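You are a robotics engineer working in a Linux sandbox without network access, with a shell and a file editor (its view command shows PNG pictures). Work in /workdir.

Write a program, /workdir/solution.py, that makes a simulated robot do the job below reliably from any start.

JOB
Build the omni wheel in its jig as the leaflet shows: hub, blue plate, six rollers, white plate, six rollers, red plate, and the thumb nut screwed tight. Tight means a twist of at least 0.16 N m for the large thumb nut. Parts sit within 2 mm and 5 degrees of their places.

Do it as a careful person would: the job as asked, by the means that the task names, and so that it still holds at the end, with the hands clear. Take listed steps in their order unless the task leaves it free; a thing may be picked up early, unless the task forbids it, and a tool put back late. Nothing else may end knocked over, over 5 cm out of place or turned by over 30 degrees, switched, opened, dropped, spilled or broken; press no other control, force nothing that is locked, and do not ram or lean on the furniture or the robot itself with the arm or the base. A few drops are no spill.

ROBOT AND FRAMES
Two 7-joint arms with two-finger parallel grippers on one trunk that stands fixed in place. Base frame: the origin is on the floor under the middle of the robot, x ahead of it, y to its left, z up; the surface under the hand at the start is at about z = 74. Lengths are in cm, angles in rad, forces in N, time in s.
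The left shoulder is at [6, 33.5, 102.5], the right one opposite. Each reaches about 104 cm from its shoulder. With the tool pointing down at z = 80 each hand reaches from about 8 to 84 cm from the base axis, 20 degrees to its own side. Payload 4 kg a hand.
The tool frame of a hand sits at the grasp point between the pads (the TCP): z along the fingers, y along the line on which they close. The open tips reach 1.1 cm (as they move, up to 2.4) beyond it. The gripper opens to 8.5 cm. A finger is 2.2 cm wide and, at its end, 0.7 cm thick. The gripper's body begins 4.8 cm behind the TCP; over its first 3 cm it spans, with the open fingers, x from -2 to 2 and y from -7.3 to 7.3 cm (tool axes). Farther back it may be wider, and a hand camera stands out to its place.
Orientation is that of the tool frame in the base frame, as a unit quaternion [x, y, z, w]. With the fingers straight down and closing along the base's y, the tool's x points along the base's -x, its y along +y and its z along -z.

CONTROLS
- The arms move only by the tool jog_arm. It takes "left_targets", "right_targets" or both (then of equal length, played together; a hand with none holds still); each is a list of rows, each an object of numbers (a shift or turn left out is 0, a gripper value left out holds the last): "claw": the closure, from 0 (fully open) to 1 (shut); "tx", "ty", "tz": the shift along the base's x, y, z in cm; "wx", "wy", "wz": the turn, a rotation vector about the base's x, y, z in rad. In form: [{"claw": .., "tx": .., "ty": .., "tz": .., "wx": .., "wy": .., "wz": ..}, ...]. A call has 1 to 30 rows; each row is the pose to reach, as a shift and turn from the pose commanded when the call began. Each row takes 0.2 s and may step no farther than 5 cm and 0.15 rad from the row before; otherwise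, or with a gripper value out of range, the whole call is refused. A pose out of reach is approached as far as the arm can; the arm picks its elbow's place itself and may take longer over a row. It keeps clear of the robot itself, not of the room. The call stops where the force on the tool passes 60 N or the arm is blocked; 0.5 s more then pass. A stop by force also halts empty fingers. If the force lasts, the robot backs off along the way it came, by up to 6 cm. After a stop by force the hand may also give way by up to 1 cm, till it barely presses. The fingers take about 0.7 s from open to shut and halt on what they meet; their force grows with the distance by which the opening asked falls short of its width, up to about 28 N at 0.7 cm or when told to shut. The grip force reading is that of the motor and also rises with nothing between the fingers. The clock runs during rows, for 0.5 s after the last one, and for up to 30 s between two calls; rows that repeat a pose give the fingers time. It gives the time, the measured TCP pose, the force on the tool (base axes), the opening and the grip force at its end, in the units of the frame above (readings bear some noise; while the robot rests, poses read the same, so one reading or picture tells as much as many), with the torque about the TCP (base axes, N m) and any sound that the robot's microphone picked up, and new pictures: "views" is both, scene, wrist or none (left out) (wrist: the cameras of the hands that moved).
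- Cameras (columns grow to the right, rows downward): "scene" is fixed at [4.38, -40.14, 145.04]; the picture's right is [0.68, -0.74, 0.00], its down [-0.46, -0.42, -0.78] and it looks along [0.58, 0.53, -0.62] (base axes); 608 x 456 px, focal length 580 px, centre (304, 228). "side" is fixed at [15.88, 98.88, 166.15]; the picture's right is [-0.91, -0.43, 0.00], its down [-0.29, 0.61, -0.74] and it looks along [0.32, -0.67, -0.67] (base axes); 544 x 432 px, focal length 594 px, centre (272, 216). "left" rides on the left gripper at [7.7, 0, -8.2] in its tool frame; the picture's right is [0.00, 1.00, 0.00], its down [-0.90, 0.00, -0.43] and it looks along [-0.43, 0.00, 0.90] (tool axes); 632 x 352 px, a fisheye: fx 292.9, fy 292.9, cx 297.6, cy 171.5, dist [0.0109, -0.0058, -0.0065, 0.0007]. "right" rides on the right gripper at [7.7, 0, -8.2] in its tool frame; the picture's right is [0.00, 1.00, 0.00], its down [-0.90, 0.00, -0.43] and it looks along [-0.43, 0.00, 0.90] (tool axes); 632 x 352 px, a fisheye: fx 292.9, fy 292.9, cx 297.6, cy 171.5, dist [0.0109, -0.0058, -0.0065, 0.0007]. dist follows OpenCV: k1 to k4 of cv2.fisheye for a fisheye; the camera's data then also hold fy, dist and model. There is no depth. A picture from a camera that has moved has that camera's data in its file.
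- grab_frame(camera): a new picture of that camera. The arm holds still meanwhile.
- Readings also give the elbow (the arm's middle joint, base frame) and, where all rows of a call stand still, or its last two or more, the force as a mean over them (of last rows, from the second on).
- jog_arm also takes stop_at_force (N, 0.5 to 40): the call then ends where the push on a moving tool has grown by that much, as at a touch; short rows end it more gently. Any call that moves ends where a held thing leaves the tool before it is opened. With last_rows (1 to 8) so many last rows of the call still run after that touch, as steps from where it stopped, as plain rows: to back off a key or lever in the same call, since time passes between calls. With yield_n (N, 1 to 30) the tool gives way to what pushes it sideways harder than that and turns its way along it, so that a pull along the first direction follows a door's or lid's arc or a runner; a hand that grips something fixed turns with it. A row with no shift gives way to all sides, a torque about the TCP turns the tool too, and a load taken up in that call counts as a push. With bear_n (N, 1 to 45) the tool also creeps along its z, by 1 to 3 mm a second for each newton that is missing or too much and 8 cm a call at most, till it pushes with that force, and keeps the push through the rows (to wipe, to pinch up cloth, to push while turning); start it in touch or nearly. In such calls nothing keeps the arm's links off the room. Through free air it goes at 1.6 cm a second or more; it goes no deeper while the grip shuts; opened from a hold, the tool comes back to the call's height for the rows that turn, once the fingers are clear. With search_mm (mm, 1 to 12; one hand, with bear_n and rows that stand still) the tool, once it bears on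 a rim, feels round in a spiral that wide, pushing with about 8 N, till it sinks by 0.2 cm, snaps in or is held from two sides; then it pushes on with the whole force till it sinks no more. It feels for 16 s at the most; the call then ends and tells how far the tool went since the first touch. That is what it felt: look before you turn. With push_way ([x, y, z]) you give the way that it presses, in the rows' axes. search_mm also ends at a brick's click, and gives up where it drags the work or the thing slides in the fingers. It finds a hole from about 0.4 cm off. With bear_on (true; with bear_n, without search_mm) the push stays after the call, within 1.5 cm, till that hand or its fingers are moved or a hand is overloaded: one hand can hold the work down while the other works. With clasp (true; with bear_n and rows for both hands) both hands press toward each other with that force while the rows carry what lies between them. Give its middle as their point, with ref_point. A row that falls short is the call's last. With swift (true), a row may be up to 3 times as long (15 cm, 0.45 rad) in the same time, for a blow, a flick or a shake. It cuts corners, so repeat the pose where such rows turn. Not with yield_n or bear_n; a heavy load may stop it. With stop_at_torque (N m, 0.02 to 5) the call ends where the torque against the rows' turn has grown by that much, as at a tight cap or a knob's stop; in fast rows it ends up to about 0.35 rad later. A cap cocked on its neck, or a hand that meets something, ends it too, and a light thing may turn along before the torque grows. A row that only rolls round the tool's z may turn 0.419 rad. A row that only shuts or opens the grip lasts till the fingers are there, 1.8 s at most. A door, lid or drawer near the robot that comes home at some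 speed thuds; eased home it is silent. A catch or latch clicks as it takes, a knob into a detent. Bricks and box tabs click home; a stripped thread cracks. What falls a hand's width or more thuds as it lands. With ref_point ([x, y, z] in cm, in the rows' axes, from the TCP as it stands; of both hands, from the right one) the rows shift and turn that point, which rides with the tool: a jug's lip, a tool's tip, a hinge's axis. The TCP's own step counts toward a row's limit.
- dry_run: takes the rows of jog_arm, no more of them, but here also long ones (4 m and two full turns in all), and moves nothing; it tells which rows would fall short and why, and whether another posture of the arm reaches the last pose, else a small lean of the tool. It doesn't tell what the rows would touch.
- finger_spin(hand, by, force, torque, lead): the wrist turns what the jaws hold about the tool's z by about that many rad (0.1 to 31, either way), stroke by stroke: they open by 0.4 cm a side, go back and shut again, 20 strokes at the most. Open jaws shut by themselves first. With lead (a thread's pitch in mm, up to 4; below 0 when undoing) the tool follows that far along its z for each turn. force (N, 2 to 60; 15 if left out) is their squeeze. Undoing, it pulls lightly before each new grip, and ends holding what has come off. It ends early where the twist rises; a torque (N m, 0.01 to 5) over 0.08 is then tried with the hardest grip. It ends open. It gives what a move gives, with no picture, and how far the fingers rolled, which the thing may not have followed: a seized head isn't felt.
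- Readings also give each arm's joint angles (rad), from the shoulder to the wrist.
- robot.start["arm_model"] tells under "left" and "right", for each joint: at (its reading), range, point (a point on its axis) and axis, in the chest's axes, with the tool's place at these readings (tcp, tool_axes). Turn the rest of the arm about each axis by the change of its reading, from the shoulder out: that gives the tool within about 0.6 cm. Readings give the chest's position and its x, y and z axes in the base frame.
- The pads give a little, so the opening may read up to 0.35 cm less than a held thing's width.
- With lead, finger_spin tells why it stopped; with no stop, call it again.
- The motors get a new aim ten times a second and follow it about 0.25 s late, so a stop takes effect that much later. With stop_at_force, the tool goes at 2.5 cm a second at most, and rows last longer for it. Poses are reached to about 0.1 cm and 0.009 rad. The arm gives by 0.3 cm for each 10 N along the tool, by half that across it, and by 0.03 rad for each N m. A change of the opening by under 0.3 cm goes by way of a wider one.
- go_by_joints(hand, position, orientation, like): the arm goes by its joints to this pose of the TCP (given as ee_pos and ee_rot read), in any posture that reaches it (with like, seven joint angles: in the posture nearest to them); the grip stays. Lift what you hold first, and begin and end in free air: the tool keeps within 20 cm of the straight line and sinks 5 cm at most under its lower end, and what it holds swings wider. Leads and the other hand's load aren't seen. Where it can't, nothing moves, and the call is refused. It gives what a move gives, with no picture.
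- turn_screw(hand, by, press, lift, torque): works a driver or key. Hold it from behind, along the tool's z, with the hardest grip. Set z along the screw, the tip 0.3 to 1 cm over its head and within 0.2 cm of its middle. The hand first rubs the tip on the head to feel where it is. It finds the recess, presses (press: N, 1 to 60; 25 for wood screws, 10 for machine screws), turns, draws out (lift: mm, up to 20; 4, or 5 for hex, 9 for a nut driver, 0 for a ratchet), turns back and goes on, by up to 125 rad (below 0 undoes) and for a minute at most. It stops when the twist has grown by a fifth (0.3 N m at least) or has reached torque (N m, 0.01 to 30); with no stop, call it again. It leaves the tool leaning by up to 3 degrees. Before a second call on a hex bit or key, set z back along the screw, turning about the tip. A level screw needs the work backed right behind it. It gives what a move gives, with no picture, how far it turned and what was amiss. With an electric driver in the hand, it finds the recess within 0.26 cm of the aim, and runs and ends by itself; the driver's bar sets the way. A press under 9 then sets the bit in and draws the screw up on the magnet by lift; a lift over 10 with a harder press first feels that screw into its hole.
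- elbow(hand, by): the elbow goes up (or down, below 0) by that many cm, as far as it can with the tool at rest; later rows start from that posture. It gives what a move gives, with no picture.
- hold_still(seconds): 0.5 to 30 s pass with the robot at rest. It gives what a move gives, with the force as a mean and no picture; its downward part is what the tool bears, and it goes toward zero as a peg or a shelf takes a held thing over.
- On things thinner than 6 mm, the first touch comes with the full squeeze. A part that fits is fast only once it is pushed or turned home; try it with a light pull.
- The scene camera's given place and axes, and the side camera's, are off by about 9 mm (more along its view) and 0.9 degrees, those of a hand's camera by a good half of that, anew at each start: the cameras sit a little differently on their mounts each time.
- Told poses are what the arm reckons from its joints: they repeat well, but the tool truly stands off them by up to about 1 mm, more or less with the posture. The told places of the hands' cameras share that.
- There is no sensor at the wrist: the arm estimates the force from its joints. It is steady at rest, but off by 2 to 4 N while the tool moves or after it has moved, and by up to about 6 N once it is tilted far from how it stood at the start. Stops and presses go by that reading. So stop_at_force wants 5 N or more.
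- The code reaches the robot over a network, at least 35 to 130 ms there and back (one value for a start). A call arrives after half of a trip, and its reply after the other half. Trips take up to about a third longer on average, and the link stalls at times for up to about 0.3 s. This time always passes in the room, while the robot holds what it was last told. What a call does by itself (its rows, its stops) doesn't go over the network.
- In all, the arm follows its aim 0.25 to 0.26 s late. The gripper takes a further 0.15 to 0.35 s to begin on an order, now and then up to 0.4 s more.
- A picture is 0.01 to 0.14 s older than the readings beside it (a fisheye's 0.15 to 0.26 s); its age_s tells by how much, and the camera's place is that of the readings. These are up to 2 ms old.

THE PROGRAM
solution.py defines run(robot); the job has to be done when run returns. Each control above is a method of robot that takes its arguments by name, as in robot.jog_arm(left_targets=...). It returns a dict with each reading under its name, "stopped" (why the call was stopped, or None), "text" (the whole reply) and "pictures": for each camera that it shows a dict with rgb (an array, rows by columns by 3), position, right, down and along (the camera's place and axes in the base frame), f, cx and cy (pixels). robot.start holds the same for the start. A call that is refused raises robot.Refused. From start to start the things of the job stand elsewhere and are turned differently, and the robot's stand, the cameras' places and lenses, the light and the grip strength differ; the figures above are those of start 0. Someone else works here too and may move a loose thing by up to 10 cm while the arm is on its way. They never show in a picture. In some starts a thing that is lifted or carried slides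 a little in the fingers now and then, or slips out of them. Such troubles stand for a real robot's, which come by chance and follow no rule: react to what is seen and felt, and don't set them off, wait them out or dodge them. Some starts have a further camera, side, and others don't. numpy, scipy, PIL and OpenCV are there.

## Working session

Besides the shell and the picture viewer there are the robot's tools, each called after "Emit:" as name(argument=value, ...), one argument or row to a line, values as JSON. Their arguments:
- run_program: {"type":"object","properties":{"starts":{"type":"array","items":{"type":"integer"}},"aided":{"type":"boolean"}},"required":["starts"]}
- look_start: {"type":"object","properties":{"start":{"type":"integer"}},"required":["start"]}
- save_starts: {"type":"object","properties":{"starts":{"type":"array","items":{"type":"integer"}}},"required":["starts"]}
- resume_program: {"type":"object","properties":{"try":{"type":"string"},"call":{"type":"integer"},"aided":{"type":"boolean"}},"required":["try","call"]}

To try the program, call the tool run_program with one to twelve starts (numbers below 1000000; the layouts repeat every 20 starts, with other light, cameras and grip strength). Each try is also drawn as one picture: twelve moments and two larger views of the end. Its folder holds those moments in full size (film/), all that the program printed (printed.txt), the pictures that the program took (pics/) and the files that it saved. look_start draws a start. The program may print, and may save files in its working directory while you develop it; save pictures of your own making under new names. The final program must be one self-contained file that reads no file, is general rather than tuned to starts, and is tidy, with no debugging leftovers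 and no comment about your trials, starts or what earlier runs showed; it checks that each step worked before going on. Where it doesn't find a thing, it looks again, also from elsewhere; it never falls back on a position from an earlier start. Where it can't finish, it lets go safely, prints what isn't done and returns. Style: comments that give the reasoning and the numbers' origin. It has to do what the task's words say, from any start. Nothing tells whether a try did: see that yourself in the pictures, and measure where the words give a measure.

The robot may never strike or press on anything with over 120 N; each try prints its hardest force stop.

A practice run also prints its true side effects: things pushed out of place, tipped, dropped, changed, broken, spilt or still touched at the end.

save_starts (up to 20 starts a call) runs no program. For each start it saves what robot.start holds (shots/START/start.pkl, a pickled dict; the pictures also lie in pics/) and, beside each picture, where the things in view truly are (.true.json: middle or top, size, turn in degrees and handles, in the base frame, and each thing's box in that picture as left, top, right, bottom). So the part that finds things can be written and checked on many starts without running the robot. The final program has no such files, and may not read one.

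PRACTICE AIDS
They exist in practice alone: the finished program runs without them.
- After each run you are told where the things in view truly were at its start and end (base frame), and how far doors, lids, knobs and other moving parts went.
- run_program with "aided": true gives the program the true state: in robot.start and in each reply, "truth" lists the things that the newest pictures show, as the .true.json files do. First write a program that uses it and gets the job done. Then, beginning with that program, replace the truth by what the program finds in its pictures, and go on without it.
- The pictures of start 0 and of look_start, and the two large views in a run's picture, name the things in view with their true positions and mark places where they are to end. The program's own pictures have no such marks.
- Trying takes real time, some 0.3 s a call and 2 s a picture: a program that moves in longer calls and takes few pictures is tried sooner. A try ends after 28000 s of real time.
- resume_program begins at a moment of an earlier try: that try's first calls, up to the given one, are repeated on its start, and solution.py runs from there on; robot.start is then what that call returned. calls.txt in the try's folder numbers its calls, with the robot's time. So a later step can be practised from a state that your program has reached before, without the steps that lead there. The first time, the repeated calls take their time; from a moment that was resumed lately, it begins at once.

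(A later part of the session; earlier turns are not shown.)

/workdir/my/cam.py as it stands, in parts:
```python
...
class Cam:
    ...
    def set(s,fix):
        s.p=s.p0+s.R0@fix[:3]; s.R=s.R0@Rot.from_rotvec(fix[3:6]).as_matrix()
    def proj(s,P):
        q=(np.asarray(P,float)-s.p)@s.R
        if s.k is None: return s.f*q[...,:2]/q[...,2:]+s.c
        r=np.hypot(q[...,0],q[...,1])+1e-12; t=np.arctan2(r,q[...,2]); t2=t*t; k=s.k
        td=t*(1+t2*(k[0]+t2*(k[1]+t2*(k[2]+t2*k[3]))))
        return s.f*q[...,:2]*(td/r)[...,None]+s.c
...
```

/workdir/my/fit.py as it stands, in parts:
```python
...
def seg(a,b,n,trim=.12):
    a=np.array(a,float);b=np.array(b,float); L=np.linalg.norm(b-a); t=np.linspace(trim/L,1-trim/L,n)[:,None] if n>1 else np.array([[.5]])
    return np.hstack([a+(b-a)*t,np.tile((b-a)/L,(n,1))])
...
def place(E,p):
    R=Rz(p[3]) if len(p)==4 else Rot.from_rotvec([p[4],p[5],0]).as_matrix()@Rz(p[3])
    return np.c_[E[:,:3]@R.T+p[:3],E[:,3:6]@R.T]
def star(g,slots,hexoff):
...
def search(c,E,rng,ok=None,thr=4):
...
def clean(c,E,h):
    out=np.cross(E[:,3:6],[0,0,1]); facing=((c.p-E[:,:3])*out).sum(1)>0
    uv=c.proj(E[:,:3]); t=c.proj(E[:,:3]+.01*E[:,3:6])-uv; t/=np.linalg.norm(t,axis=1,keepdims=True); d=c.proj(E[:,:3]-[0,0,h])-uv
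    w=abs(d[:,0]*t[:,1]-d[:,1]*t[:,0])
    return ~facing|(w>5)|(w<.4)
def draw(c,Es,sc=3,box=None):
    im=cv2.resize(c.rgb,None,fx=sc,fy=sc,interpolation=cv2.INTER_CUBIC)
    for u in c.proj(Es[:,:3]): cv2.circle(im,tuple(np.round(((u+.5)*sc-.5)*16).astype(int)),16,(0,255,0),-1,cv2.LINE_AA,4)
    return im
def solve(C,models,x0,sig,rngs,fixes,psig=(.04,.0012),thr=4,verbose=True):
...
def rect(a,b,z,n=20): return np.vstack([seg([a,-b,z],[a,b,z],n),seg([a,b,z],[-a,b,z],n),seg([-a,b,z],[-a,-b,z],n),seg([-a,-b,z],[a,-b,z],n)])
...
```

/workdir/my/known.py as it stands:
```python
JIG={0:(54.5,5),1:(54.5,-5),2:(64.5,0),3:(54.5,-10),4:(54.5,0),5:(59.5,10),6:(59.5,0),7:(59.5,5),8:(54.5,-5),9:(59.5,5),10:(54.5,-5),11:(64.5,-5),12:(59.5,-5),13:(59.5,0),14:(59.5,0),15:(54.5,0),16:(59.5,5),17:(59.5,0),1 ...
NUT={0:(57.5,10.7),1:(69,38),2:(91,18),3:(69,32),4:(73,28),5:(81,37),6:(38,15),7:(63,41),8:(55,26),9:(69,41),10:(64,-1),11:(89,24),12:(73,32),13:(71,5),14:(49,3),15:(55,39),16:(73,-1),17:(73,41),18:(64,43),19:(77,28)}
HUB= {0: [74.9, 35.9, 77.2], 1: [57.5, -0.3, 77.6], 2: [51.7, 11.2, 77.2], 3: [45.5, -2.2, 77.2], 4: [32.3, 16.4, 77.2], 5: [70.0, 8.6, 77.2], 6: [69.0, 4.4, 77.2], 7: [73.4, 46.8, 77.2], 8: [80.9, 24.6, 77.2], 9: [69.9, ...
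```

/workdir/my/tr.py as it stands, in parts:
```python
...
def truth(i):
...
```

View /workdir/my/a.png

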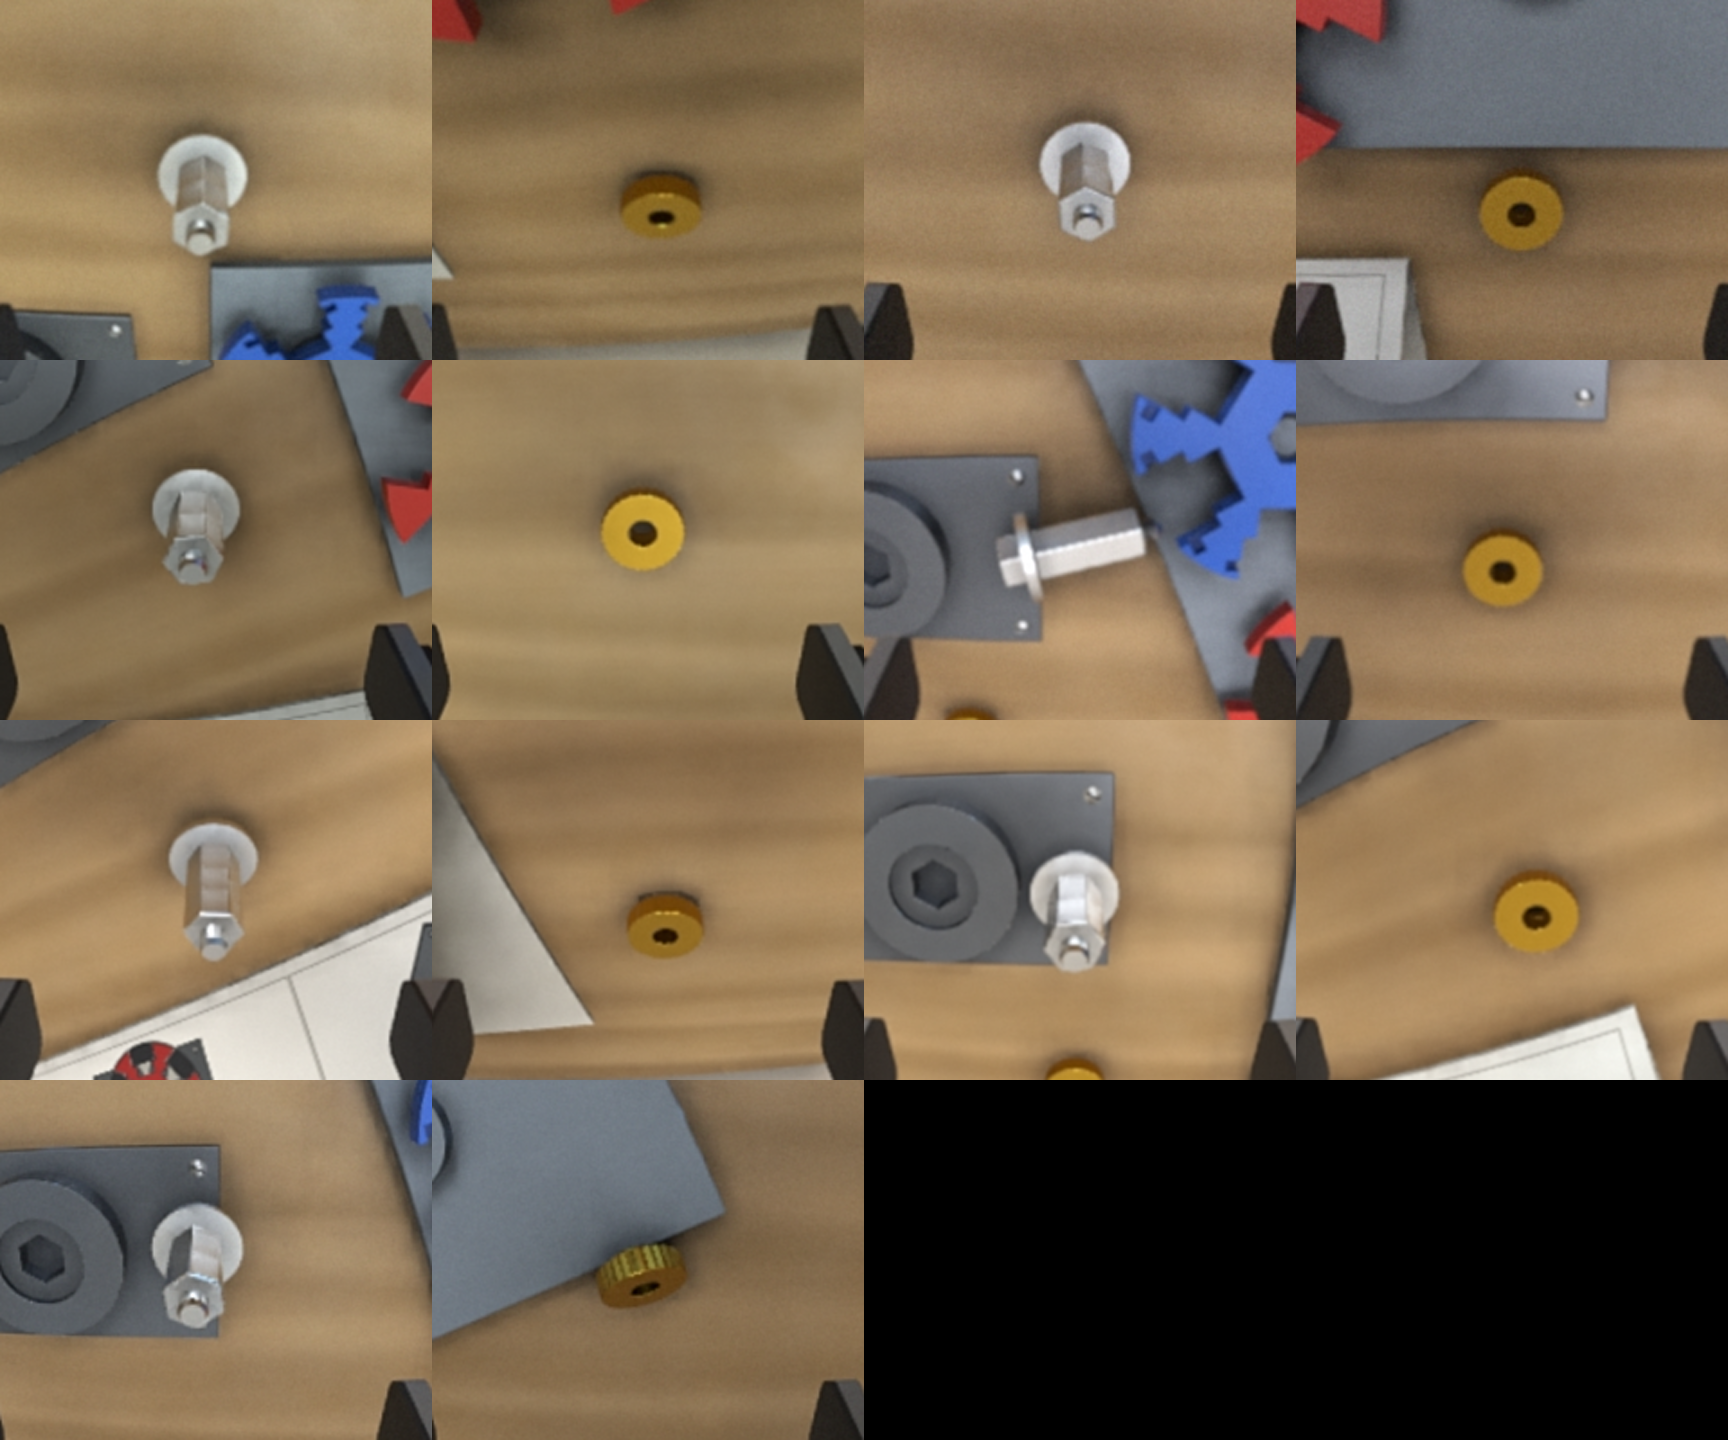

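```bash
cd /workdir; mkdir -p src
cat > src/10_geom.py <<'E'
# ------------------------------------------------------------------ poses

UP = np.array([0.0, 0.0, 1.0])
SIXTH = np.pi / 3


def pose(place=(0, 0, 0), turn=(0, 0, 0)):
    """A 4 x 4 pose from a place and a rotation vector."""
    T = np.eye(4)
    T[:3, :3] = cv2.Rodrigues(np.array(turn, float))[0]
    T[:3, 3] = place
    return T


def level(x, y, z, yaw=0.0):
    return pose((x, y, z), (0, 0, yaw))


def spin(yaw):
    return level(0, 0, 0, yaw)


def rise(z):
    return level(0, 0, z)


def apply(T, points):
    return np.asarray(points, float) @ T[:3, :3].T + T[:3, 3]


def heading(vector):
    return np.arctan2(vector[1], vector[0])


def yaw_of(T):
    return heading(T[:3, 0])


def tilt_of(T):
    return np.arccos(np.clip(T[2, 2], -1, 1))


def turn_of(T):
    return Rotation.from_matrix(T[:3, :3]).as_rotvec()


def wrap(angle, period=2 * np.pi):
    return (angle + period / 2) % period - period / 2


def unit(v):
    return v / (norm(v, axis=-1, keepdims=True) + 1e-12)


def apart(A, B):
    """Distance of two poses in the table's plane."""
    return norm(A[:2, 3] - B[:2, 3])


def swing(a, b):
    """The shortest turn that takes direction a into b, as a rotation vector."""
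    axis = np.cross(a, b)
    return unit(axis) * np.arctan2(norm(axis), np.dot(a, b))


E
cat > my/head.py <<'E'
import cv2
import numpy as np
from numpy.linalg import inv, norm
from scipy.spatial.transform import Rotation
E
cat > my/g5.py <<'E'
from fit import *
from known import *
import sys
G=[6.05,2.755,1.15,3.975,1.68,4.92,5.40,2.28,.965]; MB=star(G,1,0); MW=star(G,1,np.pi/6); MR=star(G,0,np.pi/6)
out={}; offs=[]
for st in (0,2,4,5,6,10,11,13,15,18):
    S=pickle.load(open(f'runs/004_start{st}/shots.pkl','rb')); t={q['name']:q for q in pickle.load(open(f'runs/004_start{st}/truth.pkl','rb'))}
    for s in S:
        h=s['cam']; c=Cam(s['pic']); R=Rot.from_quat(s['read'][h+'_ee_rot']).as_matrix(); p=np.array(s['read'][h+'_ee_pos'])
        offs.append(np.r_[R.T@(c.p-p),Rot.from_matrix(R.T@c.R).as_euler('ZXY',degrees=True)])
    L=[s for s in S if s['cam']=='left' and s['tag'] in('blue','jig')]+[S[1],S[4]]
    C=[Cam(s['pic']) for s in L]
    for c in C: c.c=c.c-.5
    P=lambda n,o:np.r_[t[n]['centre'][:2],t[n]['foot_top_z'][1],np.radians(t[n]['yaw'])+o]
    x0=np.r_[np.zeros(6),P('lower plate',0),P('middle plate',np.pi/6),P('upper plate',np.pi/6),JIG[st],74.4,np.pi/2]
    # coarse: blue mask overlap
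    from scipy.optimize import minimize
    E=place(MB,x0[6:10]); D=[]
    for c in C[:3]:
        f=c.rgb.astype(float); m=((f[...,2]-f[...,0])/(f.sum(2)+30)>.22).astype(np.uint8); D.append(cv2.distanceTransform(1-cv2.morphologyEx(m,cv2.MORPH_GRADIENT,np.ones((2,2))),2,3))
    def cost(v):
        s=0
        for c,d in zip(C,D): c.set(np.r_[v,0,0,0]); uv=c.proj(E[:,:3]); s+=np.minimum(map_coordinates(d,uv.T[::-1],order=1,cval=8),8).mean()
        return s
    g=np.mgrid[-1:1.01:.25,-1:1.01:.25,-1.5:1.51:.5].reshape(3,-1).T; x0[:3]=minimize(cost,g[np.argmin([cost(v) for v in g])]+1e-2,method='Powell').x
    def mod(x,c):
        Es=[place(M,x[6+4*k:10+4*k]) for k,M in enumerate((MB,MW,MR,rect(7.5,4.5,0,30)))]
        ok=np.concatenate([clean(c,E,h) for E,h in zip(Es,(1,1,.9,.4))]); E=np.vstack(Es); d=E[:,:3]-c.p
        return E,ok&(-d[:,2]/np.linalg.norm(d,axis=1)>.6)&(c.proj(E[:,:3])[:,1]<205)
    v,s=solve(C,mod,x0,[1]*3+[.02]*3+[.1,.1,.05,.02]*3+[.2,.2,.05,.02],[6,4,2,2],lambda x:x[:6],verbose=False)
    print(st,v[:6],s[:3],(v-x0)[6:10],v[18:22]); out[st]=v
pickle.dump(out,open('my/cal.pkl','wb')); print(np.mean(offs,0),np.std(offs,0))
E
time python3 my/g5.py; python3 -c "
import pickle
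for i in range(20):
    s=pickle.load(open(f'shots/{i}/start.pkl','rb')); print(i,s['left_joint angles'][2::2],s['right_joint angles'][2::2],end=' | ')
"
```

```text
0 [-0.36  -0.526  1.143  0.004  0.002  0.005] [0.028 0.029 0.029] [-0.115  0.014  0.027 -0.005] [54.404  5.027 74.335  1.571]
2 [ 0.421 -0.586 -0.026  0.004 -0.005  0.   ] [0.032 0.033 0.031] [-0.024  0.027  0.027 -0.002] [64.47   0.053 74.34   1.569]
4 [-0.378 -0.029  0.282  0.006 -0.002 -0.001] [0.03  0.031 0.03 ] [-0.12  -0.022  0.037 -0.   ] [54.381 -0.004 74.348  1.571]
5 [-0.018 -0.173  0.961  0.007  0.004 -0.004] [0.028 0.03  0.03 ] [-0.046 -0.062  0.019  0.007] [59.476  9.998 74.351  1.572]
6 [ 0.52   0.338 -0.301  0.005  0.004  0.003] [0.031 0.032 0.031] [-0.088  0.017  0.029 -0.009] [59.417  0.073 74.342  1.57 ]
10 [-0.325 -0.001 -0.893  0.012  0.004 -0.003] [0.029 0.031 0.03 ] [-0.089  0.005  0.031 -0.002] [54.453 -4.998 74.298  1.571]
11 [-0.129  0.416 -0.143  0.003  0.004 -0.006] [0.029 0.032 0.031] [0.005 0.087 0.015 0.007] [64.581 -4.865 74.33   1.573]
13 [ 0.069 -0.482  0.14   0.002 -0.001 -0.005] [0.031 0.033 0.031] [ 0.015  0.024  0.034 -0.006] [59.533  0.017 74.308  1.572]
15 [ 0.194 -0.154 -0.792 -0.004  0.004  0.01 ] [0.03  0.031 0.03 ] [-0.042  0.003  0.029  0.008] [54.46  -0.075 74.364  1.571]
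18 [ 0.615 -0.246  0.786  0.007 -0.005 -0.002] [0.028 0.03  0.03 ] [ 0.034 -0.009  0.049  0.002] [59.557 -0.037 74.27   1.57 ]
[  7.678  -0.005  -8.239  89.984 -25.475  -0.006] [0.034 0.034 0.019 0.068 0.064 0.071]
0 [-0.714, 0.215, 2.491] [-1.1, 0.494, 2.461] | 1 [-0.749, 0.26, 2.41] [1.086, -0.312, -2.693] | 2 [-0.534, 0.286, 2.512] [-1.23, 0.593, 2.4] | 3 [-0.304, 0.12, 2.457] [1.075, -0.358, -2.667] | 4 [-0.646, 0.349, 2.48] [-1.292, 0.337, 2.457] | 5 [-0.578, 0.192, 2.78] [-1.386, 0.639, 2.368] | 6 [-0.461, 0.157, 2.48] [-1.101, 0.538, 2.443] | 7 [-1.281, 0.73, 2.349] [-0.822, 0.398, 2.48] | 8 [-0.377, 0.15, 2.438] [1.33, -0.628, -2.445] | 9 [-0.661, 0.274, 2.651] [-1.363, 0.627, 2.375] | 10 [-0.375, 0.15, 2.433] [1.201, -0.609, -2.431] | 11 [-0.506, 0.267, 2.531] [0.937, -0.468, -2.695] | 12 [-0.396, 0.223, 2.506] [-1.189, 0.634, 2.637] | 13 [-0.674, 0.351, 2.519] [-1.463, 0.597, 2.443] | 14 [-0.7, 0.351, 2.524] [-1.197, 0.483, 2.508] | 15 [-0.531, 0.171, 2.491] [-1.45, 0.681, 2.342] | 16 [-0.616, 0.293, 2.555] [-1.073, 0.504, 2.456] | 17 [-0.304, 0.12, 2.461] [0.897, -0.358, -2.73] | 18 [-0.592, 0.323, 2.477] [1.114, -0.478, -2.613] | 19 [-0.291, 0.176, 2.501] [0.88, -0.494, -2.452] | 
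real	0m34.002s
user	0m42.205s
sys	0m0.088s
```

```bash
cd /workdir; cat > my/g6.py <<'E'
from fit import *
cal=pickle.load(open('my/cal.pkl','rb')); sts=list(cal)
Rtc=Rot.from_euler('ZX',[90,-25.475],degrees=True).as_matrix(); ptc=np.array([7.68,0,-8.24])
C=[]
for k,st in enumerate(sts):
    S=pickle.load(open(f'runs/004_start{st}/shots.pkl','rb'))
    L=[s for s in S if s['cam']=='left' and s['tag'] in('jig',)]
    if st==0: L+=pickle.load(open('runs/003_start0/shots.pkl','rb'))[25:35]
    for s in L:
        c=Cam(s['pic']); c.c=c.c-.5; c.p0=ptc; c.R0=Rtc; c.k_=k; c.w=s['read']['left_grip_width']; C.append(c)
def finger(g,w):
    xn,xf,dy,t,z0,L,y0,ln,sil,rc=g[:10]
    tip=z0+np.sqrt(L*L-(w/2+y0)**2)-L; y=w/2+dy; out=[]
    for s in (1,-1):
        k=rc*(1-np.array([.85,.53]))
        out+=[seg([xf+.4,s*y,tip],[xn-.4,s*y,tip],8,0.01),seg([xf,s*y,tip-.5],[xf,s*y,tip-3.3],14,.01),
          seg([xn,s*(y+t),tip-.3],[xn,s*(y+t),tip-3.3],14,.01),seg([xn,s*(y+sil),tip-.4],[xn,s*(y+sil),tip-3.3],14,.01),
          seg([xn-k[0],s*(y+.15),tip-k[1]],[xn-k[0],s*(y+t-.1),tip-k[1]],5,.01),seg([xn,s*(y+.25),tip-ln],[xn,s*(y+t-.15),tip-ln],4,.01)]
    return np.vstack(out)
g0=[1.1,-1.1,0,.75,2.4,5.715,-.5,3.65,.15,.25]
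x0=np.r_[g0,np.concatenate([cal[s][:6] for s in sts])]; sig=np.r_[[.1]*10,([.03]*3+[.001]*3)*len(sts)]; x=x0.copy()
def setc(x):
    for c in C: c.set(x[10+6*c.k_:16+6*c.k_])
for rng in (5,4,3,2,2,1.5):
    setc(x); obs=[(c,)+search(c,finger(x,c.w),rng,None,6) for c in C]
    def res(x,w=None):
        setc(x); r=np.concatenate([((c.proj(finger(x,c.w)[g,:3])-q[g])*n[g]).sum(1) for c,g,q,n in obs])
        return r if w is None else np.r_[r*w/.6,(x-x0)/sig]
    r=res(x); w=1/np.sqrt(1+(r/(rng/3))**2)
    r0=res(x,w); J=np.array([(res(x+1e-5*e,w)-r0)/1e-5 for e in np.eye(len(x))]).T
    x=x-np.linalg.solve(J.T@J,J.T@r0); print(rng,len(r),np.median(abs(res(x))),x[:10])
print((x-x0)[10:].reshape(-1,6)*10)
setc(x)
cv2.imwrite('my/a.png',np.vstack([draw(C[k],finger(x,C[k].w),4)[800:,400:2000] for k in (1,2,16)])[...,::-1])
E
time python3 my/g6.py
```

```text
5 4705 0.17391393363595564 [ 1.144 -1.071  0.014  0.657  2.377  5.665 -0.594  3.765  0.136  0.52 ]
4 4705 0.1548438104706652 [ 1.134 -1.066  0.014  0.657  2.382  5.699 -0.578  3.756  0.142  0.497]
3 4701 0.1534412916450446 [ 1.131 -1.063  0.013  0.658  2.381  5.707 -0.575  3.752  0.145  0.49 ]
2 4694 0.1506740076586997 [ 1.13  -1.062  0.012  0.659  2.379  5.712 -0.573  3.749  0.146  0.487]
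2 4694 0.150947330314034 [ 1.13  -1.062  0.012  0.659  2.38   5.711 -0.574  3.75   0.146  0.487]
1.5 4686 0.15065425196073046 [ 1.13  -1.062  0.012  0.66   2.379  5.718 -0.571  3.749  0.146  0.487]
[[-0.151 -0.094 -0.177 -0.001 -0.002 -0.012]
 [-0.39  -0.085 -0.023  0.002 -0.    -0.006]
 [-0.311  0.063 -0.057  0.01  -0.003 -0.012]
 [-0.304  0.008  0.125  0.001 -0.006  0.004]
 [-0.242 -0.284  0.111  0.002  0.    -0.005]
 [-0.306  0.034  0.122  0.006  0.     0.002]
 [-0.401 -0.165 -0.353  0.003 -0.001  0.015]
 [-0.308  0.3    0.01   0.001 -0.002 -0.007]
 [-0.433  0.15   0.067  0.005 -0.005 -0.   ]
 [-0.329  0.12   0.22   0.004 -0.    -0.01 ]]
real	0m4.066s
user	0m4.735s
sys	0m0.136s
```

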